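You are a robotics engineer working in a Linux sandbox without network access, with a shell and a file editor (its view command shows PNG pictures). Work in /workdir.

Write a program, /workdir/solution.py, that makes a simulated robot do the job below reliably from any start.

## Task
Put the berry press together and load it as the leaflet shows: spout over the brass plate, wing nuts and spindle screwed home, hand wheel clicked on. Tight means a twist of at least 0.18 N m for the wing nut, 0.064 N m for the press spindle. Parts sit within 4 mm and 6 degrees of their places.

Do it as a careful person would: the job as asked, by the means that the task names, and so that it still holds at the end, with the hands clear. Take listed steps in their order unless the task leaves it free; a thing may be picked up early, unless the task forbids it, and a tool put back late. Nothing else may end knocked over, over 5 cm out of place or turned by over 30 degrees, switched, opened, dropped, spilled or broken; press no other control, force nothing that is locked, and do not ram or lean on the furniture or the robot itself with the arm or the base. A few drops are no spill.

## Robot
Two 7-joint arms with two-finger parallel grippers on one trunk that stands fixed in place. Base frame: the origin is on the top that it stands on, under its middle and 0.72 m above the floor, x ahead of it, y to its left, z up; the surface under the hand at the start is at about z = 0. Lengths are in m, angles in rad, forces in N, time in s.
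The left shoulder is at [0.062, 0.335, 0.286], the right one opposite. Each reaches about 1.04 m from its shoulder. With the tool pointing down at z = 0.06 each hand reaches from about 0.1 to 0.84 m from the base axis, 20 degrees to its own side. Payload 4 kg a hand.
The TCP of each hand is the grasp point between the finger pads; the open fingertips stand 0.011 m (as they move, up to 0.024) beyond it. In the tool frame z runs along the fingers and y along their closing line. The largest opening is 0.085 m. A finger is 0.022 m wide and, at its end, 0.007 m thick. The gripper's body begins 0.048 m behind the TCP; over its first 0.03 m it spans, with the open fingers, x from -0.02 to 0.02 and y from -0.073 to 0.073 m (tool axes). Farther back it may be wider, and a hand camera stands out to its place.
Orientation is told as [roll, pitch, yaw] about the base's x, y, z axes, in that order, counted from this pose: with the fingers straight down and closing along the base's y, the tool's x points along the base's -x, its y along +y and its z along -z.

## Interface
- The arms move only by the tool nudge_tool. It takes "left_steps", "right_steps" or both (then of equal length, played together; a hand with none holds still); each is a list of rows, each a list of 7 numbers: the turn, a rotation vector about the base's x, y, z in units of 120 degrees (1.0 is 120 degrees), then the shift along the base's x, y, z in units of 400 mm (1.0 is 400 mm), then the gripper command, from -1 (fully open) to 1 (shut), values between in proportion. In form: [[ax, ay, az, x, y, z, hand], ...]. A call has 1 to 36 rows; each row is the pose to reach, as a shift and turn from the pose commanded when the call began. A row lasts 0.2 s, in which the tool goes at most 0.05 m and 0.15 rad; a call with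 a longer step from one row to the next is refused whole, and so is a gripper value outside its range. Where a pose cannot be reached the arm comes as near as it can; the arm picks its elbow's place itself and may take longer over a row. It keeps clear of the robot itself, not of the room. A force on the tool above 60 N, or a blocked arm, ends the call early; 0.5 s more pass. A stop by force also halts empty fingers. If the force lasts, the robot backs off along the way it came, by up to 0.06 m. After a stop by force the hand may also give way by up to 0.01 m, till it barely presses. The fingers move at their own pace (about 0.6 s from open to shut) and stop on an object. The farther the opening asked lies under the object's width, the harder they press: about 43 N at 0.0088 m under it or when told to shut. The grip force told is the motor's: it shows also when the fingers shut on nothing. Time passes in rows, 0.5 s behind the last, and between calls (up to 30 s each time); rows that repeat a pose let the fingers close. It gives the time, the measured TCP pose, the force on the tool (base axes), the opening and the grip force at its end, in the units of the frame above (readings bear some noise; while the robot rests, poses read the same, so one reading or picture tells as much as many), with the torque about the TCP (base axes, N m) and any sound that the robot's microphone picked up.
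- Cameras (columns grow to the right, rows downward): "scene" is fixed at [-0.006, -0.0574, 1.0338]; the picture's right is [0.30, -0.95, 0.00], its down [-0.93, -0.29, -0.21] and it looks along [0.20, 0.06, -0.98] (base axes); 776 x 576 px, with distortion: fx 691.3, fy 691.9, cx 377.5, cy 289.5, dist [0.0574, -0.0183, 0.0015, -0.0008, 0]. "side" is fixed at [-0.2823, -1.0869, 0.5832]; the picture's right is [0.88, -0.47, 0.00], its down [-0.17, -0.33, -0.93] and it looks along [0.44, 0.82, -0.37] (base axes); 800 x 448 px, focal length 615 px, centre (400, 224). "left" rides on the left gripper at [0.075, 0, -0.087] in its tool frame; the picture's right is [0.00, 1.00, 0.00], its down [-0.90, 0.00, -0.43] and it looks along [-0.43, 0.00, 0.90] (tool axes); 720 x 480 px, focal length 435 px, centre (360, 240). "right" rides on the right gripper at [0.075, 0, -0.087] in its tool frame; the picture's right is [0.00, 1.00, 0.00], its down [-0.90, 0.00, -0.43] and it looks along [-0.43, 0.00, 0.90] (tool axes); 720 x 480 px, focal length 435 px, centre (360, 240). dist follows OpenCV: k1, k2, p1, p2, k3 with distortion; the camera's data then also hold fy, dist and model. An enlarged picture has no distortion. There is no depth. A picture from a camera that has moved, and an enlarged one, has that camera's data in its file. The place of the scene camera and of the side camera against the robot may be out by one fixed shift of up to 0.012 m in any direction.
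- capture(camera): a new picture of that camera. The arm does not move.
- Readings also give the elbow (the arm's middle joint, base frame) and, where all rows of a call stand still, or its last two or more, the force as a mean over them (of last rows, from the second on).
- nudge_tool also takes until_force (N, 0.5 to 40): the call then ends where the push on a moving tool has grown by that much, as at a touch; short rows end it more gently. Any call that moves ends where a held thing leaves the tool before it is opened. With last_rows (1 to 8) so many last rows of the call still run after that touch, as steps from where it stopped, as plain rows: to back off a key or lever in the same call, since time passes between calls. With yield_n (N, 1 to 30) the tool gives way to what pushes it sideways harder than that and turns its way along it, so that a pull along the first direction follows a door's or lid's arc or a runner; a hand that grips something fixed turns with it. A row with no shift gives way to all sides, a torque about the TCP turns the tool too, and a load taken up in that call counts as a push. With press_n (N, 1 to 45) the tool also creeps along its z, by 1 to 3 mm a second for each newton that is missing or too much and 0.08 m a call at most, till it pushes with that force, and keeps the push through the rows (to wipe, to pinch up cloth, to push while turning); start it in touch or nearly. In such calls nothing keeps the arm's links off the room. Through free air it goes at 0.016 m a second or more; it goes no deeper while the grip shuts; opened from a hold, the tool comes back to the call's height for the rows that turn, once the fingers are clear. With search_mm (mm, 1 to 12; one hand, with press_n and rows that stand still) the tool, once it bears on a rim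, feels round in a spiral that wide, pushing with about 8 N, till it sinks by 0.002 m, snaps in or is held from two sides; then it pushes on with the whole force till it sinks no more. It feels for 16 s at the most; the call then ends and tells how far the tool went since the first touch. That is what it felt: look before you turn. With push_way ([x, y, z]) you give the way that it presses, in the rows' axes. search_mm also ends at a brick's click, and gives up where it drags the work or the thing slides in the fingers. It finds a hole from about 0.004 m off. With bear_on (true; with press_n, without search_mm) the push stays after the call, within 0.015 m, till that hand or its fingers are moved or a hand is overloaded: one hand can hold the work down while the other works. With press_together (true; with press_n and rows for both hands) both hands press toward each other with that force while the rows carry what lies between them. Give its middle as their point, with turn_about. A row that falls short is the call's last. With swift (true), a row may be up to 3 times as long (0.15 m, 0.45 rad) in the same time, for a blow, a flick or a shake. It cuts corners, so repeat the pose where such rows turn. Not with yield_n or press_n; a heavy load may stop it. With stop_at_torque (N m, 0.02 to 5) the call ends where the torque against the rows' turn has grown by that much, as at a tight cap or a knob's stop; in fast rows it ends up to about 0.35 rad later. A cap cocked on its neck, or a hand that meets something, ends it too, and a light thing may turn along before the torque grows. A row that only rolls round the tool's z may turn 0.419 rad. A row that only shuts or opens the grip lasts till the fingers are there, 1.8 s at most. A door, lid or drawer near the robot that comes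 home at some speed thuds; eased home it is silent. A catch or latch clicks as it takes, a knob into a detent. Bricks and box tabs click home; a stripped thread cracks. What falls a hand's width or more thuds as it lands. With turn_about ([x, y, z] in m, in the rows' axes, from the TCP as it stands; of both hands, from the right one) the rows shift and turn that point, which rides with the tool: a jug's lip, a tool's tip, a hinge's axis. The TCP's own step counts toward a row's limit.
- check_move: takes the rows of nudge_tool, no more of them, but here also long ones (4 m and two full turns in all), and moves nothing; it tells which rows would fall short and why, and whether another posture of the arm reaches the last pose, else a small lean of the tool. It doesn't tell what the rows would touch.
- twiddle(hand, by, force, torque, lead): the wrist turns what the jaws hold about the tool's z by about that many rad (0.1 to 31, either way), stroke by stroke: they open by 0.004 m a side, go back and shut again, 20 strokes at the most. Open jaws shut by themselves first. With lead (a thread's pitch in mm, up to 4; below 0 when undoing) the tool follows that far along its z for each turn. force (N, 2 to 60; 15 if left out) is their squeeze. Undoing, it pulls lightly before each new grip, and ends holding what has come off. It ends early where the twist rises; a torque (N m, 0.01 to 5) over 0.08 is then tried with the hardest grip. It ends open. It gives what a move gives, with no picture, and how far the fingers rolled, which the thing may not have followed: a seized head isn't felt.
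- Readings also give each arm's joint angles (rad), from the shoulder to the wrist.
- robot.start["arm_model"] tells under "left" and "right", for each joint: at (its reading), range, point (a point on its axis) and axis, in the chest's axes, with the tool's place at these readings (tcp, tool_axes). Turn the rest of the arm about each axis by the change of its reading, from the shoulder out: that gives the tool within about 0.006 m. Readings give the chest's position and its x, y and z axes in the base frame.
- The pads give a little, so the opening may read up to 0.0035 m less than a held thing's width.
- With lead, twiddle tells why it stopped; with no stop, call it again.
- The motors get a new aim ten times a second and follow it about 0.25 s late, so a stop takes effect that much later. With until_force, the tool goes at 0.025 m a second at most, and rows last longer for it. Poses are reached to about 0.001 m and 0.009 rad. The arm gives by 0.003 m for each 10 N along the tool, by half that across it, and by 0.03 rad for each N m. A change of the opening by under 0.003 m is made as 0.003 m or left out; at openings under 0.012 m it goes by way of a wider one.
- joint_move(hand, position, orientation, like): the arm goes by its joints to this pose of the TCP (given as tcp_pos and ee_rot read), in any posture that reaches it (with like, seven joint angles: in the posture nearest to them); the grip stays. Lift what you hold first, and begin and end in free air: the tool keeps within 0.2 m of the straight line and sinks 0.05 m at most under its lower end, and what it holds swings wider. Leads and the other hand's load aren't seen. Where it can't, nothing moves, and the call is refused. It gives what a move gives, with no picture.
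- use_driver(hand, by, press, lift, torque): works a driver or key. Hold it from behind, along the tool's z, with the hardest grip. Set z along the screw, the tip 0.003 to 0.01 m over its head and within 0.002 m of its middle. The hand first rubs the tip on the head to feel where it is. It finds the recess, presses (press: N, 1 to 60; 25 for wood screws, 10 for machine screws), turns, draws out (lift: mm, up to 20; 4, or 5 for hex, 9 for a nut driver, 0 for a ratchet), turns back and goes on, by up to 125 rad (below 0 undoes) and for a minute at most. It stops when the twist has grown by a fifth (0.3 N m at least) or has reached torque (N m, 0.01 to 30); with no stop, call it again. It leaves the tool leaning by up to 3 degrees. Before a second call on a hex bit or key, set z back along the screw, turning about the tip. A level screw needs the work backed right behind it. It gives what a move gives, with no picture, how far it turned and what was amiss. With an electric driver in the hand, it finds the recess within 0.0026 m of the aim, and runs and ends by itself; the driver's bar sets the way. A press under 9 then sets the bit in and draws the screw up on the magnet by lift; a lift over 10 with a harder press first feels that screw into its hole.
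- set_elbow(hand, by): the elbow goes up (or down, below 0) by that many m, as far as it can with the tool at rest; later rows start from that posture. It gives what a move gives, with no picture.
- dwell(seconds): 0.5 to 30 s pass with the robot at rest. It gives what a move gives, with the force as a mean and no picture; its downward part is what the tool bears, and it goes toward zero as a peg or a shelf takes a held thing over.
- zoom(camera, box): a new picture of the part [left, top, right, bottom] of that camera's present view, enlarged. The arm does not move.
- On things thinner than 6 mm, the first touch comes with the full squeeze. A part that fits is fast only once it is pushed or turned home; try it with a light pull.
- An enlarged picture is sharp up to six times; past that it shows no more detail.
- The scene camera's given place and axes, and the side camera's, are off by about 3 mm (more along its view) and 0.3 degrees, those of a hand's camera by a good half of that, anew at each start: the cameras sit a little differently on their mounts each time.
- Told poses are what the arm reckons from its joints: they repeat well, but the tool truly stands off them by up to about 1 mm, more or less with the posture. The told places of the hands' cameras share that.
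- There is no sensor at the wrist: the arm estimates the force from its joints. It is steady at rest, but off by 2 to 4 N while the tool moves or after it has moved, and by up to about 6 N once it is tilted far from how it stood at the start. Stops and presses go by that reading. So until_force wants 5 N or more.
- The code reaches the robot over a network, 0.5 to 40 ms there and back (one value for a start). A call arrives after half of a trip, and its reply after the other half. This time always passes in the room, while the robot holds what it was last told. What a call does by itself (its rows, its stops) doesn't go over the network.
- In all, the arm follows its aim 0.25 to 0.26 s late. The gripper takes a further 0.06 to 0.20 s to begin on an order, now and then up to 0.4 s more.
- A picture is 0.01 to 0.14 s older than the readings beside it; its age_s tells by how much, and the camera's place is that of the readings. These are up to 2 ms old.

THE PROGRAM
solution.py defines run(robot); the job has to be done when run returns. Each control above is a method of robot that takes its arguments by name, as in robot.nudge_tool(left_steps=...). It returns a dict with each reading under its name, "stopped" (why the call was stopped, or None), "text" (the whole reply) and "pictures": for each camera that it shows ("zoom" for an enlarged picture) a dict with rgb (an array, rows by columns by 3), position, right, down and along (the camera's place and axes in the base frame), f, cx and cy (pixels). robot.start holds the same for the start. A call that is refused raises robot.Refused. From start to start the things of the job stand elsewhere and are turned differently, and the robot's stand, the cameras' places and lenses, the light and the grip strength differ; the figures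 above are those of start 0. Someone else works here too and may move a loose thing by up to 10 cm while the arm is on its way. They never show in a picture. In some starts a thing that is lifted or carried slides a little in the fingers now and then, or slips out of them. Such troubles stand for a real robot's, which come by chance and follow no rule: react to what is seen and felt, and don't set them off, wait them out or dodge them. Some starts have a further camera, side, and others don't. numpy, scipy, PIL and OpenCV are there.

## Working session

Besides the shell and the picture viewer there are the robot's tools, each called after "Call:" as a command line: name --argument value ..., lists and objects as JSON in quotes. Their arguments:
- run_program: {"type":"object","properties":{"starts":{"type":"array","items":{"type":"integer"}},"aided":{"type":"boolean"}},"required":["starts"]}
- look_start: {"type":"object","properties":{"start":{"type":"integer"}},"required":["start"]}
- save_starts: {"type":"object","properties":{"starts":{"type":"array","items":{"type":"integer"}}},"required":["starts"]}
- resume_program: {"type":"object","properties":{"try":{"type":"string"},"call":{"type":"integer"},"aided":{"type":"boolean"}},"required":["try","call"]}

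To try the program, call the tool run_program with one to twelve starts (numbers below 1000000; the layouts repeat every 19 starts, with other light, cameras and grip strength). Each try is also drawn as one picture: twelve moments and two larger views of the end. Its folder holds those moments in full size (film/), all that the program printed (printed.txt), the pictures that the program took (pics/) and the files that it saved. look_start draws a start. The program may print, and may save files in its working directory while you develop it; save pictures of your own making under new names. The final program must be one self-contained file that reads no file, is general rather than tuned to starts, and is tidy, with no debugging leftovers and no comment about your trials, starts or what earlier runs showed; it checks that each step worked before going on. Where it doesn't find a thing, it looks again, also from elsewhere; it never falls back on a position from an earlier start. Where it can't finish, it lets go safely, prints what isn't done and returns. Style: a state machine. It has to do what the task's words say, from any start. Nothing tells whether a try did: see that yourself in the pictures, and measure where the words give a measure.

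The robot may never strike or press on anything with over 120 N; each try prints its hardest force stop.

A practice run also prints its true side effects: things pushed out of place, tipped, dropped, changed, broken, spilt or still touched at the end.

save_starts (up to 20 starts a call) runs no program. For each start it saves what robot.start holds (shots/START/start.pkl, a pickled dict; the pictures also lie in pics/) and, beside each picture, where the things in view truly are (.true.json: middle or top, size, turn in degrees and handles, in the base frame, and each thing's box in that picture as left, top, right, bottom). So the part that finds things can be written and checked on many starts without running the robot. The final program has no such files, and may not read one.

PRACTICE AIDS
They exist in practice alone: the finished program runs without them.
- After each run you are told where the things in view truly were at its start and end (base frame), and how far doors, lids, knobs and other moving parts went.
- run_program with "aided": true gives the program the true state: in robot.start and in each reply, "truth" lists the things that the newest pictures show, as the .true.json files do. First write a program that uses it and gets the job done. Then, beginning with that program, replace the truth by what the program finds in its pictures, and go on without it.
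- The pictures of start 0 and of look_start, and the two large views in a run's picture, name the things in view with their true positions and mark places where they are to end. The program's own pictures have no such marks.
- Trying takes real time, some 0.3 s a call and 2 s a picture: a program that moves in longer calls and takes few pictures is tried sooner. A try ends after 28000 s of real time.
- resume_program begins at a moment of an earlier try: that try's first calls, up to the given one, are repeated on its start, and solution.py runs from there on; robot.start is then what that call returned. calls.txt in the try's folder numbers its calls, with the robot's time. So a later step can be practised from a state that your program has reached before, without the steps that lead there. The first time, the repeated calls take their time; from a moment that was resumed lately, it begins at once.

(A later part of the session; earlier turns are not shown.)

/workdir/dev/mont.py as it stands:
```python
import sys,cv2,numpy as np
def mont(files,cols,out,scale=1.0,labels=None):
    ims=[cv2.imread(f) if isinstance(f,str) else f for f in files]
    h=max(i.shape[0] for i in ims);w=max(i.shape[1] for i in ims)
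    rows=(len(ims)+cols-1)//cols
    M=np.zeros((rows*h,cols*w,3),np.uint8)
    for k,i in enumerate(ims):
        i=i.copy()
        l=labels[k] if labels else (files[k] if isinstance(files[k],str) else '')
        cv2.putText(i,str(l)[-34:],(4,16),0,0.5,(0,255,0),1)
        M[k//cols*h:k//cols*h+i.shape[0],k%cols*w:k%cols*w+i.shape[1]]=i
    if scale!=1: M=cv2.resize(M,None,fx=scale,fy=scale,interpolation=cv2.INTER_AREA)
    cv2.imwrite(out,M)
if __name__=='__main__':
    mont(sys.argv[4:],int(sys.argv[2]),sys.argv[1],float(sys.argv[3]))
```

View /workdir/view/a.png

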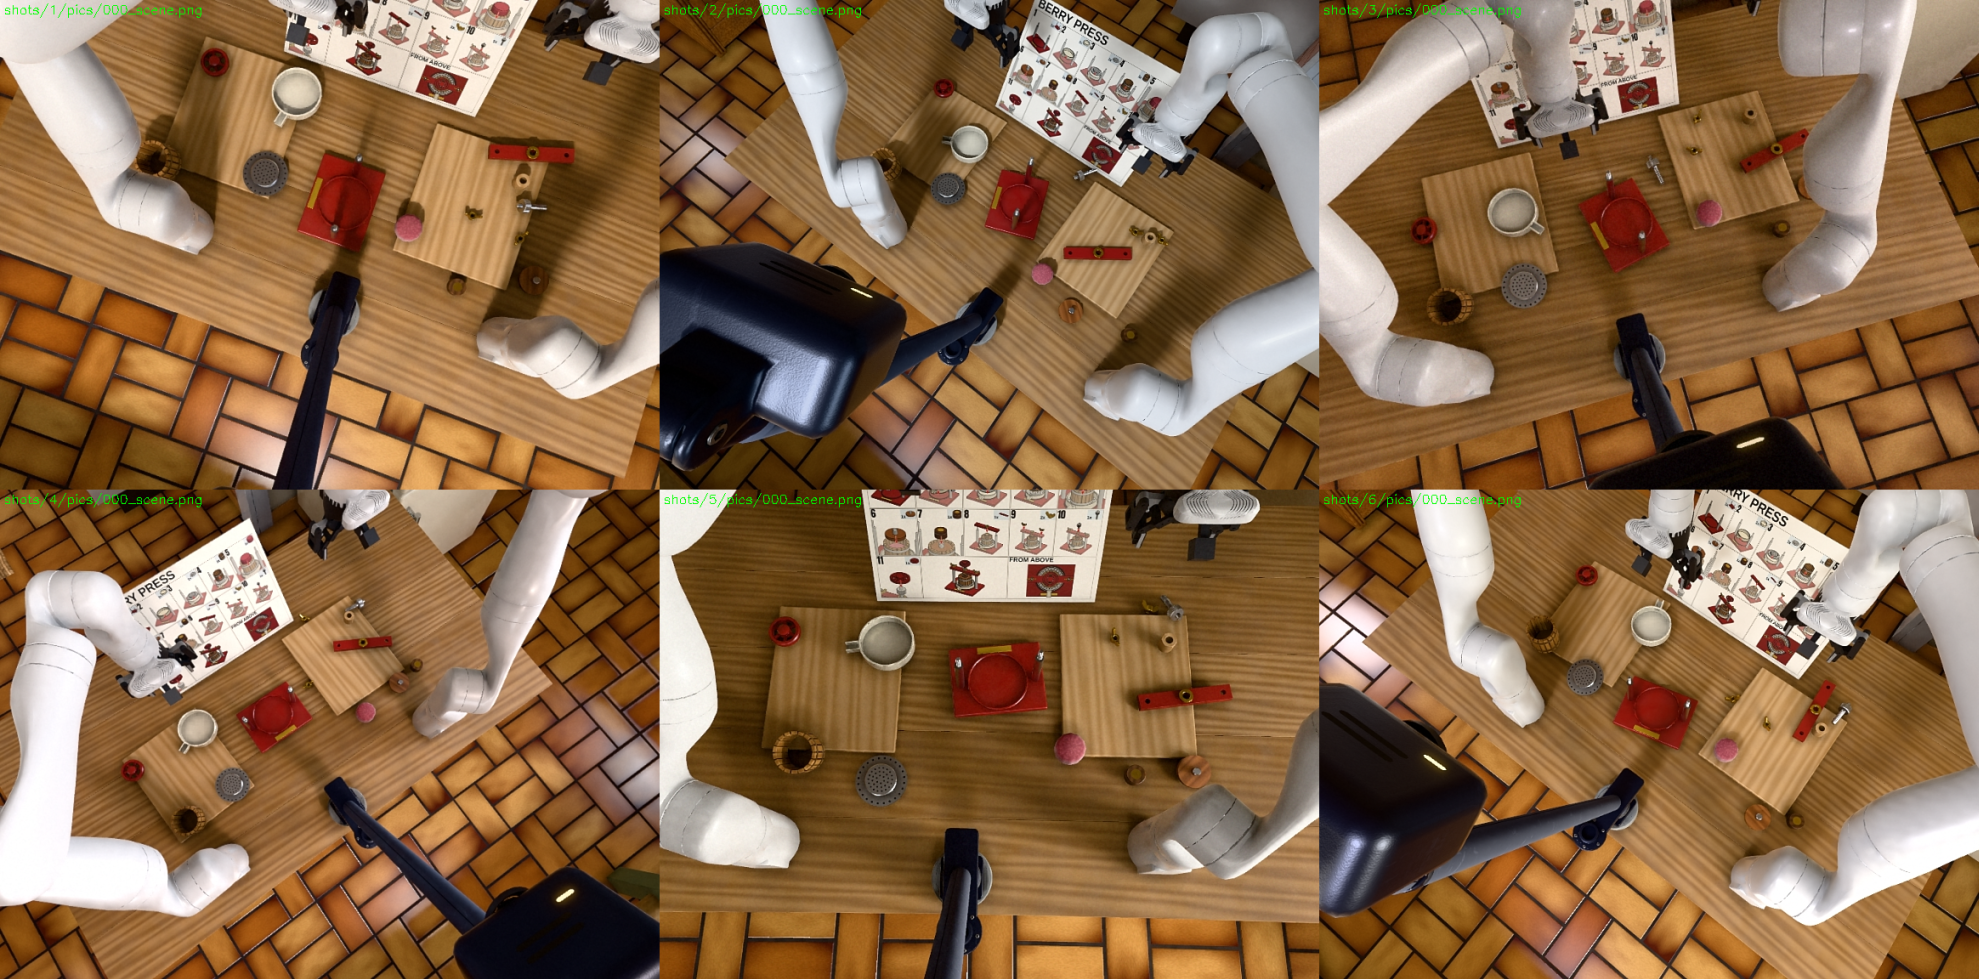

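View /workdir/view/b.png

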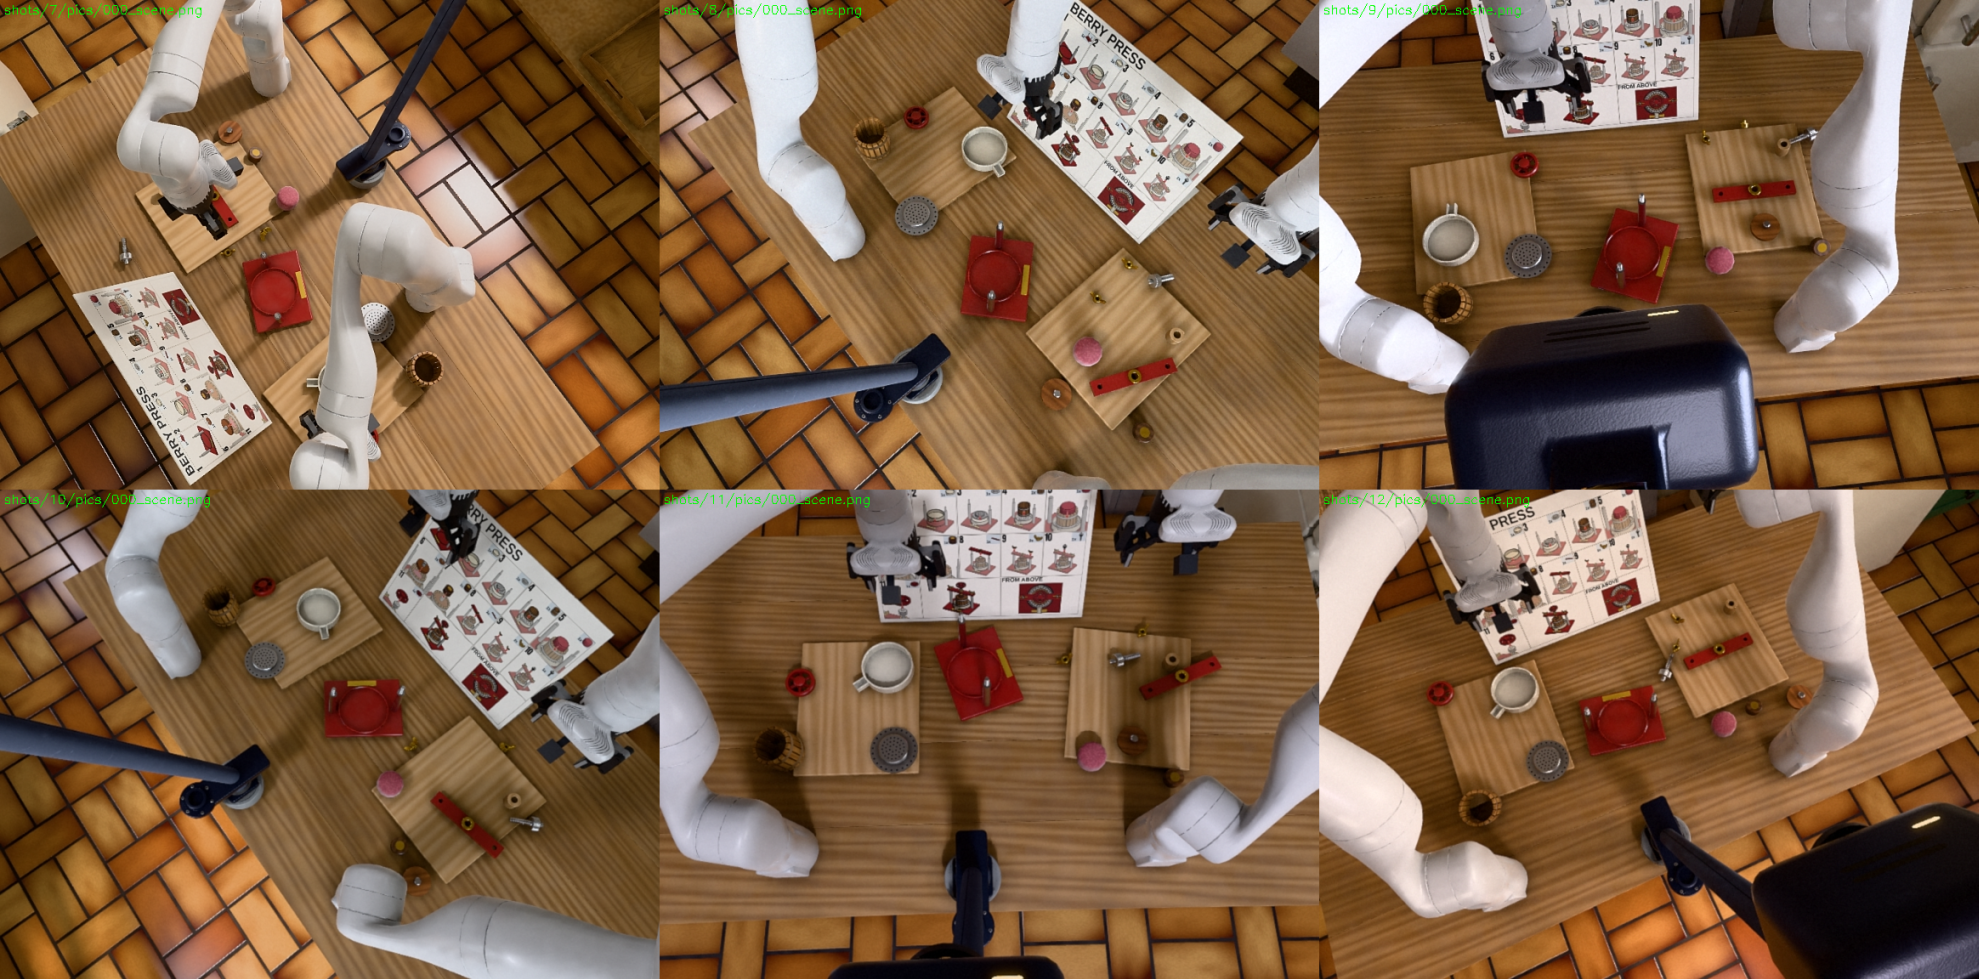

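View /workdir/view/c.png

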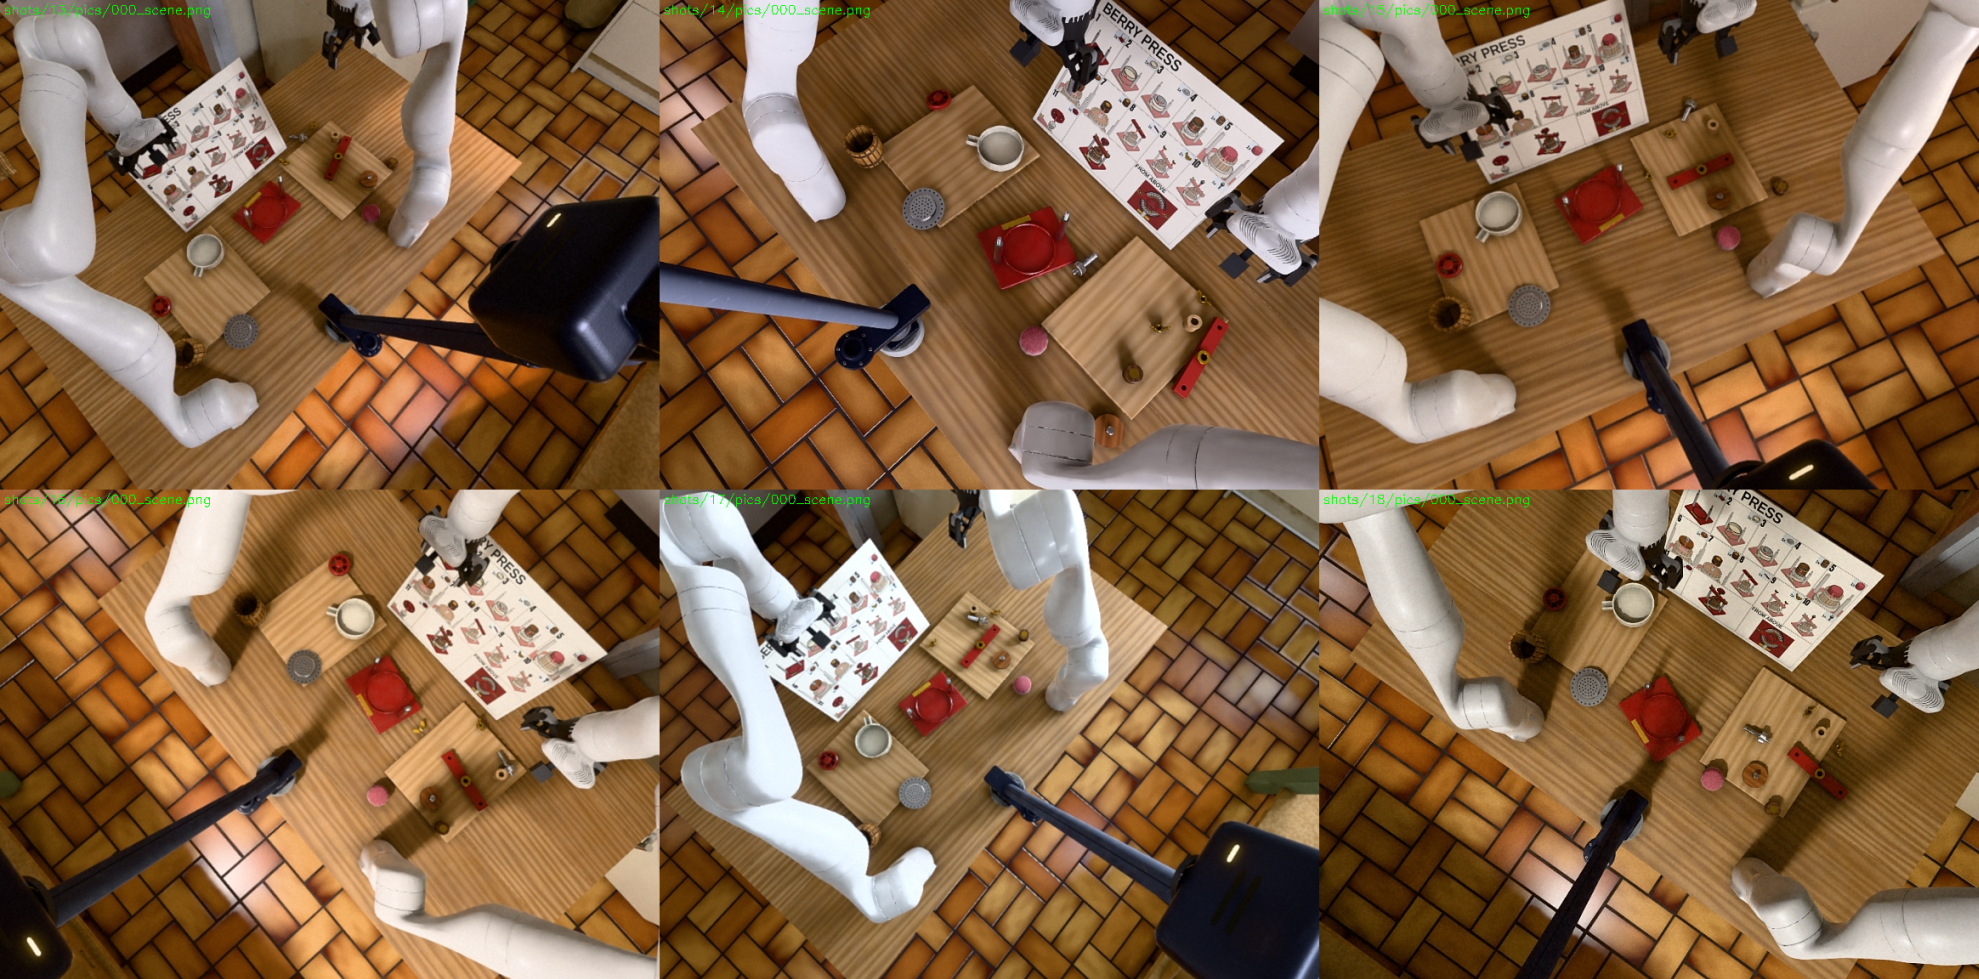

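```bash
cd /workdir; cat > solution.py <<'E'
import numpy as np
def run(robot):
    print(robot.start['text'])
    rows=[[0,0,0,0,0.1*k,0,-1] for k in range(1,7)]
    r=robot.nudge_tool(left_steps=rows,right_steps=[[0,0,0,0,-0.03*k,0,-1] for k in range(1,7)])
    print(r['text']); print(r.keys(), r['pictures'].keys())
    for box in ([430,0,745,300],[450,20,600,130],[540,70,690,180],[600,120,750,230],[430,90,580,200],[520,150,670,300]):
        r=robot.zoom(camera='scene',box=box)
        print(r['text'],{k:(v if k!='rgb' else v.shape) for k,v in r['pictures']['zoom'].items()})
    print([m for m in dir(robot) if not m.startswith('_')])
E
```

```text
(no output)
```

Call:
run_program --starts '[14]' --aided true

```text
start 14: the program ran to its end; ended at 2 s after 7 calls; force stops 0; side effects: none; picture: runs/002_start14/film.png
truly, at the start (base frame, m): press foot middle [0.308, -0.041, 0.07], turned 160.0 degrees; juice pan middle [0.413, 0.173, 0.022], turned -148.0 degrees; strainer plate middle [0.202, 0.167, 0.017], turned 163.0 degrees; slatted cage middle [0.196, 0.356, 0.035], turned -128.0 degrees; berry pouch middle [0.181, -0.192, 0.018], turned 83.0 degrees; press plate middle [0.172, -0.4, 0.012], turned 38.0 degrees; thrust block middle [0.276, -0.36, 0.021], turned -80.0 degrees; press yoke middle [0.397, -0.424, 0.017], turned 12.0 degrees; wing nut middle [0.38, -0.335, 0.02], turned 135.0 degrees; wing nut middle [0.488, -0.353, 0.02], turned -101.0 degrees; press spindle middle [0.368, -0.147, 0.011], turned 123.0 degrees; hand wheel middle [0.404, 0.355, 0.015], turned -2.0 degrees; right berry press parts board middle [0.357, -0.295, 0.019], turned -90.0 degrees; berry press leaflet middle [0.626, -0.035, 0.133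], turned -91.0 degrees; left berry press parts board middle [0.348, 0.225, 0.005], turned -93.0 degrees
truly, at the end (base frame, m): press foot middle [0.308, -0.041, 0.07], turned 160.0 degrees; juice pan middle [0.413, 0.173, 0.022], turned -148.0 degrees; strainer plate middle [0.202, 0.167, 0.017], turned 163.0 degrees; slatted cage middle [0.196, 0.356, 0.035], turned -128.0 degrees; berry pouch middle [0.181, -0.192, 0.018], turned 83.0 degrees; press plate middle [0.172, -0.4, 0.012], turned 38.0 degrees; thrust block middle [0.276, -0.36, 0.021], turned -80.0 degrees; press yoke middle [0.397, -0.424, 0.017], turned 12.0 degrees; wing nut middle [0.38, -0.335, 0.02], turned 135.0 degrees; wing nut middle [0.488, -0.353, 0.02], turned -101.0 degrees; press spindle middle [0.368, -0.147, 0.011], turned 123.0 degrees; hand wheel middle [0.404, 0.355, 0.015], turned -2.0 degrees; right berry press parts board middle [0.357, -0.295, 0.019], turned -90.0 degrees; left berry press parts board middle [0.348, 0.225, 0.005], turned -93.0 degrees
llow a turn about the tool's z of: [6.283, -0.873]
chest position: [-0.0, -0.0, 0.2858]
chest axes: [[1.0, 0.0, 0.0], [0.0, 1.0, 0.0], [0.0, 0.0, 1.0]]
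dict_keys(['stopped', 'text', 'time', 'left_tcp_pos', 'left_ee_rot', 'left_force', 'left_torque', 'left_finger_gap', 'left_gripper_force', 'left_joint angles', 'left_elbow', 'right_tcp_pos', 'right_ee_rot', 'right_force', 'right_torque', 'right_finger_gap', 'right_gripper_force', 'right_joint angles', 'right_elbow', "left joints allow a turn about the tool's z of", "right joints allow a turn about the tool's z of", 'chest position', 'chest axes', 'truth', 'pictures']) dict_keys([])
1.94 times; it has an f, cx and cy of its own {'position': array([-0.0309, -0.2759,  1.0738]), 'right': array([ 0.743 , -0.6693,  0.    ]), 'down': array([-0.6252, -0.694 , -0.3571]), 'along': array([ 0.239 ,  0.2653, -0.9341]), 'f': 1233.4, 'cx': 13.4, 'cy': 556.8, 'age_s': 0.033, 'rgb': (577, 776, 3)}
5.22 times; it has an f, cx and cy of its own {'position': array([-0.0309, -0.2759,  1.0738]), 'right': array([ 0.743 , -0.6693,  0.    ]), 'down': array([-0.6252, -0.694 , -0.3571]), 'along': array([ 0.239 ,  0.2653, -0.9341]), 'f': 3312.8, 'cx': -375.8, 'cy': 1398.1, 'age_s': 0.043, 'rgb': (577, 776, 3)}
5.26 times; it has an f, cx and cy of its own {'position': array([-0.0309, -0.2759,  1.0738]), 'right': array([ 0.743 , -0.6693,  0.    ]), 'down': array([-0.6252, -0.694 , -0.3571]), 'along': array([ 0.239 ,  0.2653, -0.9341]), 'f': 3340.2, 'cx': -848.2, 'cy': 1145.8, 'age_s': 0.02, 'rgb': (577, 776, 3)}
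5.28 times; it has an f, cx and cy of its own {'position': array([-0.0309, -0.2759,  1.0738]), 'right': array([ 0.743 , -0.6693,  0.    ]), 'down': array([-0.6252, -0.694 , -0.3571]), 'along': array([ 0.239 ,  0.2653, -0.9341]), 'f': 3355.0, 'cx': -1163.9, 'cy': 887.7, 'age_s': 0.03, 'rgb': (577, 776, 3)}
5.20 times; it has an f, cx and cy of its own {'position': array([-0.0309, -0.2759,  1.0738]), 'right': array([ 0.743 , -0.6693,  0.    ]), 'down': array([-0.6252, -0.694 , -0.3571]), 'along': array([ 0.239 ,  0.2653, -0.9341]), 'f': 3303.9, 'cx': -272.3, 'cy': 1036.7, 'age_s': 0.04, 'rgb': (577, 776, 3)}
3.87 times; it has an f, cx and cy of its own {'position': array([-0.0309, -0.2759,  1.0738]), 'right': array([ 0.743 , -0.6693,  0.    ]), 'down': array([-0.6252, -0.694 , -0.3571]), 'along': array([ 0.239 ,  0.2653, -0.9341]), 'f': 2456.1, 'cx': -446.7, 'cy': 536.9, 'age_s': 0.05, 'rgb': (577, 776, 3)}
['Refused', 'start']
```

```bash
cd /workdir; ls -R runs/002_start14 | head -70; cat runs/002_start14/calls.txt; sed -n 20,45p runs/002_start14/printed.txt | cut -c1-300
```

```text
runs/002_start14:
calls.txt
film
film.png
pics
printed.txt
solution.py

runs/002_start14/film:
00_0s.png
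01_0s.png
02_0s.png
03_0s.png
04_0s.png
05_0s.png
06_2s.png
07_2s.png
08_2s.png
09_2s.png
10_2s.png
11_2s.png

runs/002_start14/pics:
000_left.json
000_left.png
000_right.json
000_right.png
000_scene.json
000_scene.png
000_side.json
000_side.png
002_zoom.json
002_zoom.png
003_zoom.json
003_zoom.png
004_zoom.json
004_zoom.png
005_zoom.json
005_zoom.png
006_zoom.json
006_zoom.png
007_zoom.json
007_zoom.png
1 1.9 s nudge_tool
2 1.9 s zoom
3 1.9 s zoom
4 1.9 s zoom
5 1.9 s zoom
6 1.9 s zoom
7 1.9 s zoom
time: 1.9
left_tcp_pos: [0.4514, 0.3246, 0.3321]
left_ee_rot: [-0.004, 0.0, -0.002]
left_force: [-0.2, 0.6, -0.3]
left_torque: [-0.06, -0.07, -0.04]
left_finger_gap: 0.0851
left_gripper_force: 0.1
left_joint angles: [-0.241, 0.213, -0.312, 1.548, 0.063, 1.391, 3.067]
left_elbow: [0.1431, 0.356, 0.6969]
right_tcp_pos: [0.4387, -0.3931, 0.3037]
right_ee_rot: [0.005, 0.0, -0.005]
right_force: [1.6, 0.0, 0.7]
right_torque: [-0.02, 0.36, -0.11]
right_finger_gap: 0.0851
right_gripper_force: 0.1
right_joint angles: [-1.066, 0.723, -1.648, 1.621, 0.716, 1.58, 2.541]
right_elbow: [0.182, -0.575, 0.6061]
left joints allow a turn about the tool's z of: [0.0, -6.283]
right joints allow a turn about the tool's z of: [6.283, -0.873]
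chest position: [-0.0, -0.0, 0.2858]
chest axes: [[1.0, 0.0, 0.0], [0.0, 1.0, 0.0], [0.0, 0.0, 1.0]]
dict_keys(['stopped', 'text', 'time', 'left_tcp_pos', 'left_ee_rot', 'left_force', 'left_torque', 'left_finger_gap', 'left_gripper_force', 'left_joint angles', 'left_elbow', 'right_tcp_pos', 'right_ee_rot', 'right_force', 'right_torque', 'right_finger_gap', 'right_gripper_force', 'right_joint angles
1.94 times; it has an f, cx and cy of its own {'position': array([-0.0309, -0.2759,  1.0738]), 'right': array([ 0.743 , -0.6693,  0.    ]), 'down': array([-0.6252, -0.694 , -0.3571]), 'along': array([ 0.239 ,  0.2653, -0.9341]), 'f': 1233.4, 'cx': 13.4, 'cy': 556.8, 'age_s': 0.033, 'rgb': (577, 776,
5.22 times; it has an f, cx and cy of its own {'position': array([-0.0309, -0.2759,  1.0738]), 'right': array([ 0.743 , -0.6693,  0.    ]), 'down': array([-0.6252, -0.694 , -0.3571]), 'along': array([ 0.239 ,  0.2653, -0.9341]), 'f': 3312.8, 'cx': -375.8, 'cy': 1398.1, 'age_s': 0.043, 'rgb': (577, 7
5.26 times; it has an f, cx and cy of its own {'position': array([-0.0309, -0.2759,  1.0738]), 'right': array([ 0.743 , -0.6693,  0.    ]), 'down': array([-0.6252, -0.694 , -0.3571]), 'along': array([ 0.239 ,  0.2653, -0.9341]), 'f': 3340.2, 'cx': -848.2, 'cy': 1145.8, 'age_s': 0.02, 'rgb': (577, 77
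5.28 times; it has an f, cx and cy of its own {'position': array([-0.0309, -0.2759,  1.0738]), 'right': array([ 0.743 , -0.6693,  0.    ]), 'down': array([-0.6252, -0.694 , -0.3571]), 'along': array([ 0.239 ,  0.2653, -0.9341]), 'f': 3355.0, 'cx': -1163.9, 'cy': 887.7, 'age_s': 0.03, 'rgb': (577, 77
```

```bash
cd /workdir; cat > dev/common.py <<'E'
import json,cv2,numpy as np
def load(p):
    p=p.replace('.png','').replace('.json','')
    d=json.load(open(p+'.json'))
    for k in ('position','right','down','along','dist'):
        if k in d: d[k]=np.array(d[k],float)
    d['rgb']=cv2.imread(p+'.png')[:,:,::-1].copy()
    return d
E
python3 - <<'E'
import sys; sys.path.insert(0,'dev')
from common import *
# mosaic rotated
a=np.deg2rad(39)
F=3300
out=np.zeros((1250,1550,3),np.uint8)
u,v=np.meshgrid(np.arange(1550)-775,np.arange(1250)-625)
x=(np.cos(a)*u-np.sin(a)*v)/F+0.325; y=(np.sin(a)*u+np.cos(a)*v)/F-0.245
for k in (2,7,3,4,5,6):
    d=load(f'runs/002_start14/pics/00{k}_zoom')
    mx=(x*d['f']+d['cx']).astype('f');my=(y*d['f']+d['cy']).astype('f')
    im=cv2.remap(d['rgb'],mx,my,cv2.INTER_CUBIC)
    m=(mx>1)&(mx<774)&(my>1)&(my<575)
    out[m]=im[m]
cv2.imwrite('view/leaflet.png',out[:,:,::-1])
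E
```

```text
(no output)
```

View /workdir/view/leaflet.png

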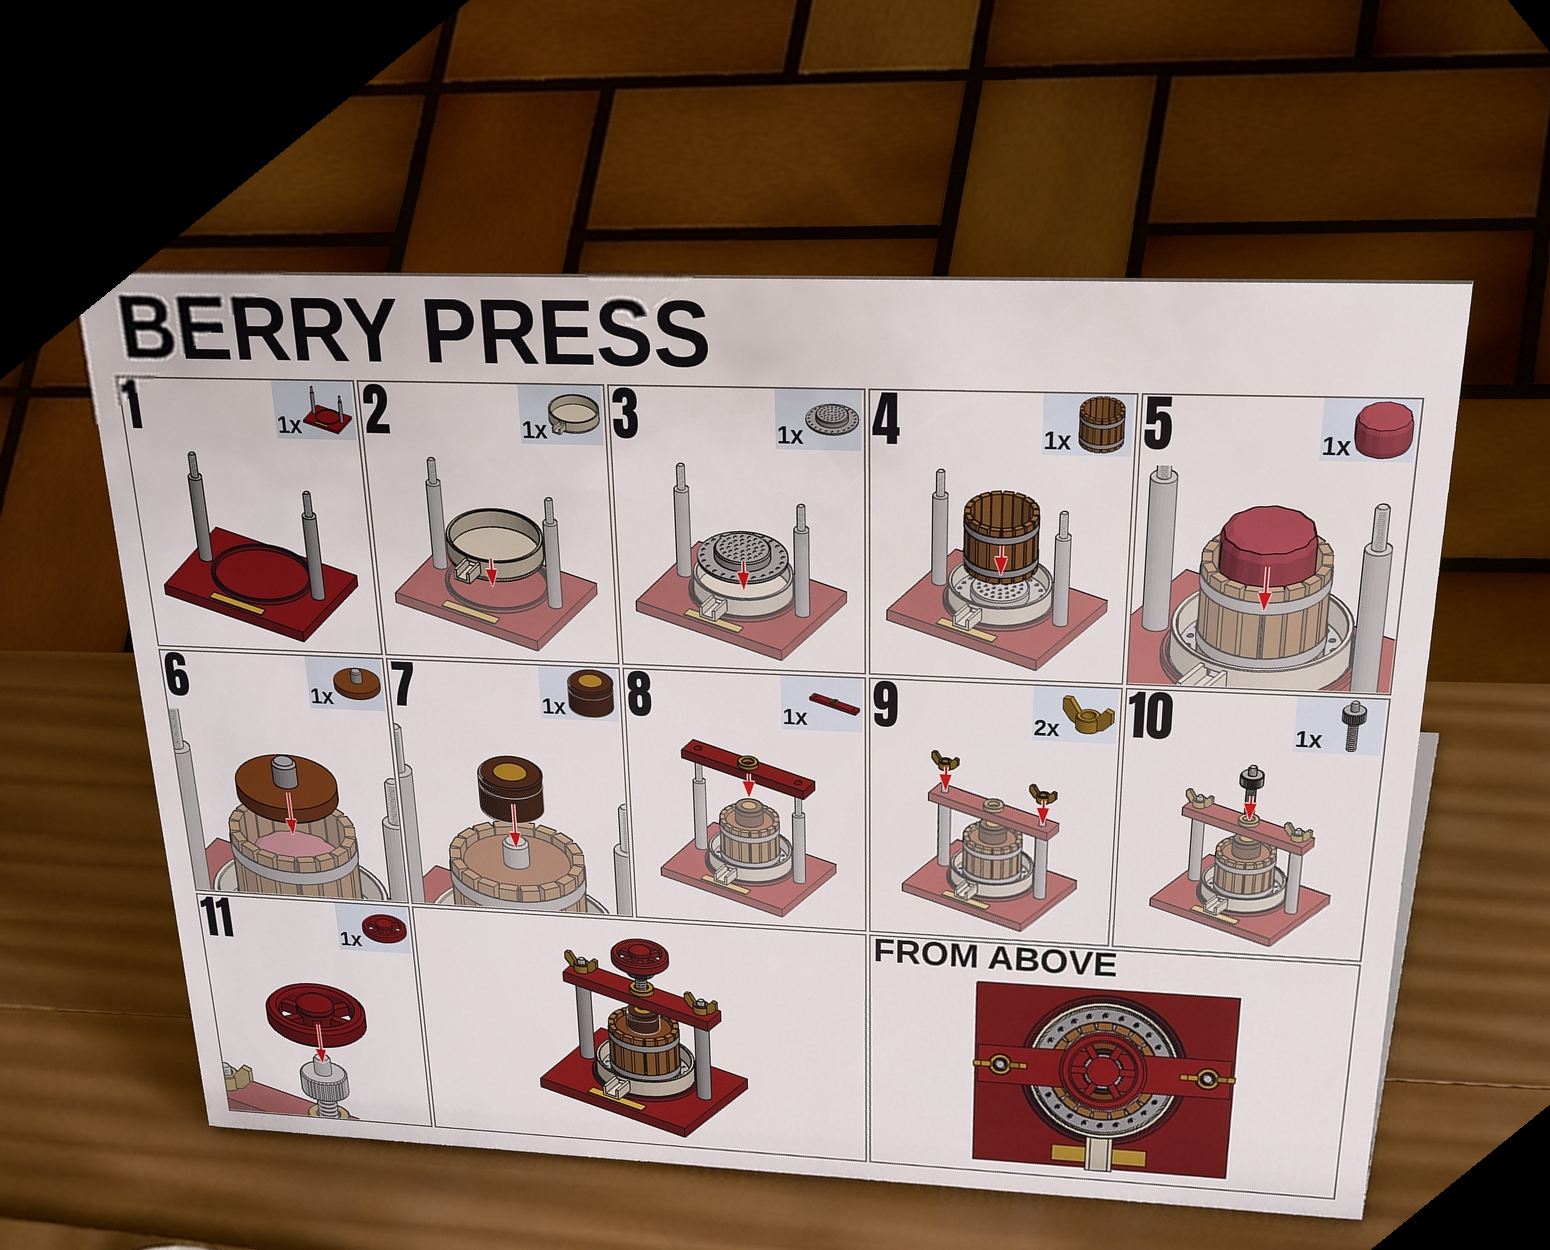

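```bash
cd /workdir
python3 - <<'E'
import pickle,numpy as np
np.set_printoptions(precision=2,suppress=True,linewidth=200)
for s in range(20):
    d=pickle.load(open(f'/workdir/shots/{s}/start.pkl','rb'))
    p=d['pictures']['scene']
    print(s,np.array(d['left_tcp_pos']),np.array(d['left_joint angles']),np.array(d['right_tcp_pos']),np.array(d['right_joint angles']),p['position'],p['f'],p['rgb'].shape[:2],d['pictures']['left']['f'],len(d['pictures']),d['arm_model']['left']['point'][0],d['chest position'][2])
E
```

```text
0 [0.37 0.08 0.35] [ 0.46  0.21 -0.27  1.48  0.05  1.45  2.41] [ 0.37 -0.28  0.34] [ 2.01 -0.52  1.25  1.78  0.49  1.55  2.32] [-0.01 -0.06  1.03] 691.3 (576, 776) 435.0 4 [0.06, 0.33, -0.1283] 0.286
1 [0.42 0.18 0.3 ] [-0.07  0.27 -0.59  1.63  0.15  1.28  2.6 ] [ 0.5  -0.21  0.3 ] [-0.37  0.57 -1.09  1.41  0.5   1.46  2.44] [0.01 0.03 1.12] 641.4 (576, 776) 435.0 4 [0.06, 0.33, -0.1283] 0.2858
2 [0.45 0.31 0.3 ] [-0.83  0.54 -1.39  1.62  0.54  1.44  2.52] [ 0.45 -0.09  0.27] [ 0.21  0.44 -0.51  1.49  0.22  1.27  2.4 ] [-0.08 -0.08  1.05] 491.5 (576, 776) 435.0 4 [0.06, 0.33, -0.1283] 0.2859
3 [0.38 0.03 0.28] [ 0.45  0.38 -0.46  1.54  0.17  1.27  2.21] [ 0.48 -0.38  0.33] [ 0.6   0.39  1.06  1.47 -0.34  1.48 -2.68] [-0.06  0.02  1.08] 612.6 (576, 776) 435.0 4 [0.06, 0.33, -0.1283] 0.2857
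4 [0.43 0.16 0.31] [-0.05  0.31 -0.65  1.56  0.19  1.34  2.52] [ 0.46 -0.29  0.35] [-0.74  0.54 -1.4   1.46  0.53  1.58  2.52] [0.03 0.06 1.11] 468.3 (576, 776) 435.0 4 [0.06, 0.33, -0.1283] 0.2858
5 [0.54 0.06 0.33] [ 0.31  0.63 -0.42  0.96  0.24  1.59  2.48] [ 0.46 -0.29  0.32] [-0.76  0.61 -1.47  1.54  0.61  1.54  2.43] [-0.04 -0.03  1.07] 710.7 (576, 776) 435.0 4 [0.06, 0.33, -0.1283] 0.2859
6 [0.42 0.19 0.26] [-0.22  0.34 -0.79  1.73  0.26  1.18  2.5 ] [ 0.44 -0.13  0.28] [ 0.01  0.39 -0.67  1.55  0.25  1.29  2.42] [-0.07 -0.12  1.04] 524.8 (576, 776) 435.0 4 [0.06, 0.33, -0.1283] 0.2858
7 [0.43 0.46 0.27] [ 0.52  0.38  1.19  1.75 -0.37  1.27 -2.39] [ 0.38 -0.02  0.35] [ 0.75  0.31 -0.03  1.35  0.01  1.49  2.36] [0.36 0.35 1.45] 718.7 (576, 776) 435.0 4 [0.06, 0.33, -0.1283] 0.2859
8 [0.42 0.18 0.27] [-0.15  0.3  -0.7   1.69  0.2   1.22  2.55] [ 0.5  -0.21  0.3 ] [-0.37  0.57 -1.08  1.41  0.5   1.45  2.44] [ 0.02 -0.17  1.06] 616.9 (576, 776) 435.0 4 [0.06, 0.33, -0.1283] 0.2858
9 [0.37 0.08 0.34] [ 0.47  0.22 -0.27  1.51  0.06  1.42  2.4 ] [ 0.5  -0.39  0.35] [ 0.59  0.46  1.17  1.39 -0.42  1.56 -2.6 ] [-0.14 -0.01  1.07] 662.0 (576, 776) 435.0 4 [0.06, 0.33, -0.1283] 0.2857
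10 [0.54 0.08 0.29] [ 0.24  0.61 -0.46  1.11  0.26  1.47  2.49] [ 0.44 -0.32  0.31] [-0.88  0.66 -1.59  1.62  0.66  1.55  2.41] [ 0.   -0.28  1.07] 589.3 (576, 776) 435.0 4 [0.06, 0.33, -0.1283] 0.2858
11 [0.45 0.1  0.27] [ 0.18  0.42 -0.52  1.5   0.22  1.28  2.41] [ 0.45 -0.3   0.32] [-0.79  0.62 -1.5   1.55  0.62  1.54  2.43] [-0.07 -0.02  1.11] 681.0 (576, 776) 435.0 4 [0.06, 0.33, -0.1283] 0.2859
12 [0.44 0.12 0.29] [ 0.13  0.38 -0.54  1.49  0.2   1.32  2.46] [ 0.51 -0.36  0.28] [ 0.61  0.52  1.1   1.5  -0.47  1.4  -2.63] [-0.07  0.09  1.05] 573.8 (576, 776) 435.0 4 [0.06, 0.33, -0.1283] 0.2858
13 [0.54 0.07 0.32] [ 0.28  0.61 -0.44  1.02  0.25  1.55  2.49] [ 0.43 -0.45  0.33] [ 0.52  0.29  1.1   1.58 -0.26  1.43 -2.55] [-0.05  0.14  1.06] 435.8 (576, 776) 435.0 4 [0.06, 0.33, -0.1283] 0.2859
14 [0.45 0.08 0.33] [ 0.33  0.39 -0.36  1.31  0.13  1.46  2.47] [ 0.44 -0.32  0.3 ] [-0.9   0.67 -1.61  1.64  0.67  1.54  2.4 ] [-0.03 -0.28  1.07] 634.9 (576, 776) 435.0 4 [0.06, 0.33, -0.1283] 0.2858
15 [0.44 0.12 0.34] [ 0.13  0.34 -0.53  1.38  0.17  1.47  2.5 ] [ 0.46 -0.29  0.34] [-0.77  0.56 -1.45  1.5   0.56  1.57  2.48] [-0.02  0.03  1.09] 556.3 (576, 776) 435.0 4 [0.06, 0.33, -0.1283] 0.286
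16 [0.54 0.08 0.31] [ 0.25  0.61 -0.46  1.07  0.26  1.51  2.49] [ 0.45 -0.31  0.29] [-0.82  0.68 -1.55  1.63  0.68  1.51  2.37] [ 0.09 -0.07  1.1 ] 484.1 (576, 776) 435.0 4 [0.06, 0.33, -0.1283] 0.2858
17 [0.54 0.04 0.35] [ 0.43  0.66 -0.29  0.81  0.18  1.69  2.5 ] [ 0.47 -0.4   0.32] [ 0.66  0.41  1.23  1.56 -0.39  1.44 -2.54] [0.06 0.05 1.08] 414.1 (576, 776) 435.0 4 [0.06, 0.33, -0.1283] 0.2857
18 [0.4  0.22 0.35] [-0.7   0.48 -1.53  1.58  0.48  1.55  2.31] [ 0.5  -0.23  0.3 ] [-0.43  0.58 -1.15  1.44  0.53  1.45  2.43] [0.12 0.03 1.1 ] 526.4 (576, 776) 435.0 4 [0.06, 0.33, -0.1283] 0.2857
19 [0.45 0.09 0.27] [ 0.23  0.43 -0.48  1.48  0.21  1.28  2.41] [ 0.45 -0.3   0.34] [-0.81  0.56 -1.47  1.5   0.56  1.58  2.5 ] [ 0.07 -0.24  1.03] 558.4 (576, 776) 435.0 4 [0.06, 0.33, -0.1283] 0.286
```

```bash
cd /workdir; cat > dev/lib0.py <<'E'
import numpy as np, cv2, json, pickle
from scipy.spatial.transform import Rotation as Rot
np.set_printoptions(precision=4,suppress=True,linewidth=200)
DOWN=np.diag([-1.,1.,-1.])
def rot(v): return Rot.from_rotvec(v).as_matrix()
def rz(a): return rot([0,0,a])
def rv(R): return Rot.from_matrix(R).as_rotvec()
def unit(v): v=np.asarray(v,float); return v/np.linalg.norm(v)
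def tip(g): return 0.011+np.sqrt(0.0575**2-(g/2-0.0055)**2)-0.044
def gcmd(g): return float(np.clip(1-2*g/0.085,-1,1))
CAM=np.array([0.075,0,-0.087])
SH={'left':np.array([.06,.33,.286]),'right':np.array([.06,-.33,.286])}
class Rig:
    def __init__(s,robot):
        s.robot=robot; s.r=robot.start; s.g={h:(gcmd(s.r[h+'_finger_gap']) if s.r[h+'_gripper_force']<5 else 1.) for h in SH}; s.n=0; s.log=[]
    def call(s,name,**k):
        r=getattr(s.robot,name)(**k); s.n+=1
        if 'left_tcp_pos' in r: s.r=r
        s.log.append((name,k,{a:b for a,b in r.items() if a!='pictures'}))
        return r
    def save(s): pickle.dump(({a:b for a,b in s.robot.start.items() if a!='pictures'},s.log),open('log.pkl','wb'))
    def pose(s,h): return np.array(s.r[h+'_tcp_pos']),Rot.from_euler('xyz',s.r[h+'_ee_rot']).as_matrix()@DOWN
    def show(s,h,tag=''):
        r=s.r; extra=[l for l in r['text'].split('\n') if not l.startswith(('left','right','chest','time'))]
        print(s.n,tag,h,r[h+'_tcp_pos'],r[h+'_ee_rot'],'F',r[h+'_force'],'T',r[h+'_torque'],'gap',r[h+'_finger_gap'],r[h+'_gripper_force'],'q',r[h+'_joint angles'],r['stopped'],extra)
    def path(s,h,ways,step=0.04,turn=0.14,hold=0,**k):
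        p0,R0=s.pose(h); P=[]; p,R=p0,R0
        for q,Q in ways:
            if Q is None: Q=R
            q=np.asarray(q,float); w=rv(Q@R.T); n=int(max(np.linalg.norm(q-p)/step,np.linalg.norm(w)/turn))+1
            P+=[(p+(q-p)*i/n,rot(w*i/n)@R) for i in range(1,n+1)]; p,R=q,Q
        P+=[P[-1]]*hold
        while P:
            rows=[[*(rv(R@R0.T)/np.deg2rad(120)),*((p-p0)/0.4),s.g[h]] for p,R in P[:20]]
            r=s.call('nudge_tool',**{h+'_steps':np.array(rows).tolist()},**k)
            if r['stopped']: break
            p0,R0=P[:20][-1]; P=P[20:]
        return r
    def go(s,h,p,R=None,**k): return s.path(h,[(p,R)],**k)
    def grip(s,h,g):
        s.g[h]=gcmd(g); return s.call('nudge_tool',**{h+'_steps':[[0,0,0,0,0,0,s.g[h]]]})
    def jmove(s,h,p,R,like=None):
        d=p-R[:,2]*0.31-SH[h]; az=np.arctan2(d[1],d[0])
        if like is None: like=[(-az if h=='left' else az),.4,0,1.6,0,1.2,0]
        return s.call('joint_move',hand=h,position=list(map(float,p)),orientation=Rot.from_matrix(R@DOWN).as_euler('xyz').tolist(),like=list(map(float,like)))
    def zoom(s,h,X,rad):
        p,R=s.pose(h); c=p+R@CAM; a=np.deg2rad(25.46)
        A=R@np.array([[0,1,0],[-np.cos(a),0,-np.sin(a)],[-np.sin(a),0,np.cos(a)]]).T
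        x=(X-c)@A; u=360+435*x[0]/x[2]; v=240+435*x[1]/x[2]; hh=min(240,max(40,435*rad/x[2]))
        u=np.clip(u,1.5*hh,720-1.5*hh); v=np.clip(v,hh,480-hh)
        return s.call('zoom',camera=h,box=[int(u-1.5*hh),int(v-hh),int(u+1.5*hh),int(v+hh)])
def view_pose(X,az,el,dist,ang=np.deg2rad(18)):
    # camera at azimuth az / elevation el from X; X seen ang off the tool axis
    c=X+dist*np.array([np.cos(az)*np.cos(el),np.sin(az)*np.cos(el),np.sin(el)])
    R=rz(az+np.pi)@rot([0,-(np.pi/2-el-ang),0])@DOWN
    return c-R@CAM,R
def truth(r):
    T={}
    for t in r['truth']: T.setdefault(t['name'],[]).append(t)
    return T
E
cat dev/lib0.py - > solution.py <<'E'
def run(robot):
    g=Rig(robot); T=truth(robot.start); d=np.deg2rad
    print(robot.start['truth'][0])
    g.jmove('left',np.array([.35,.4,.3]),rz(np.pi)@DOWN); g.show('left')
    g.jmove('right',np.array([.35,-.4,.3]),rz(np.pi)@DOWN); g.show('right')
    jobs={'left':[('juice pan',.075,[(90,80),(100,35),(30,50)]),('strainer plate',.055,[(30,80),(50,35)]),('slatted cage',.055,[(0,65),(0,30)]),('hand wheel',.035,[(60,85),(90,35)]),('press foot',.12,[(60,80),(50,45)])],
      'right':[('berry pouch',.035,[(0,70),(-20,30)]),('press plate',.035,[(-10,60),(-10,30)]),('thrust block',.025,[(0,60),(0,30)]),('press yoke',.075,[(0,85),(-20,40)]),('wing nut',.022,[(-30,85),(-45,35),(-110,35)]),('press spindle',.04,[(-30,85),(-43,40)]),('holder',.03,[(-30,80),(-60,35)]),('press foot',.12,[(-60,70)])]}
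    T['holder']=[{'centre':[.445,-.38,.025]}]
    for h in jobs:
        for n,rad,views in jobs[h]:
            X=np.array(T[n][0]['centre'])
            for az,el in views:
                p,R=view_pose(X,d(az),d(el),0.33 if n=='press foot' else 0.23 if el>55 else 0.29)
                try:
                    q,Q=g.pose(h); g.go(h,[*q[:2],max(q[2],.25)])
                    g.jmove(h,np.array([*p[:2],max(p[2],.25)]),R); g.go(h,p,R,hold=1); g.show(h,n)
                    r=g.zoom(h,X,rad); print(g.n,n,az,el)
                except robot.Refused as e: print('refused',n,az,el,e)
        q,Q=g.pose(h); g.go(h,[*q[:2],max(q[2],.25)])
        g.jmove(h,np.array([.35,.45 if h=='left' else -.45,.3]),rz(np.pi)@DOWN)
    g.save()
E
```

```text
(no output)
```

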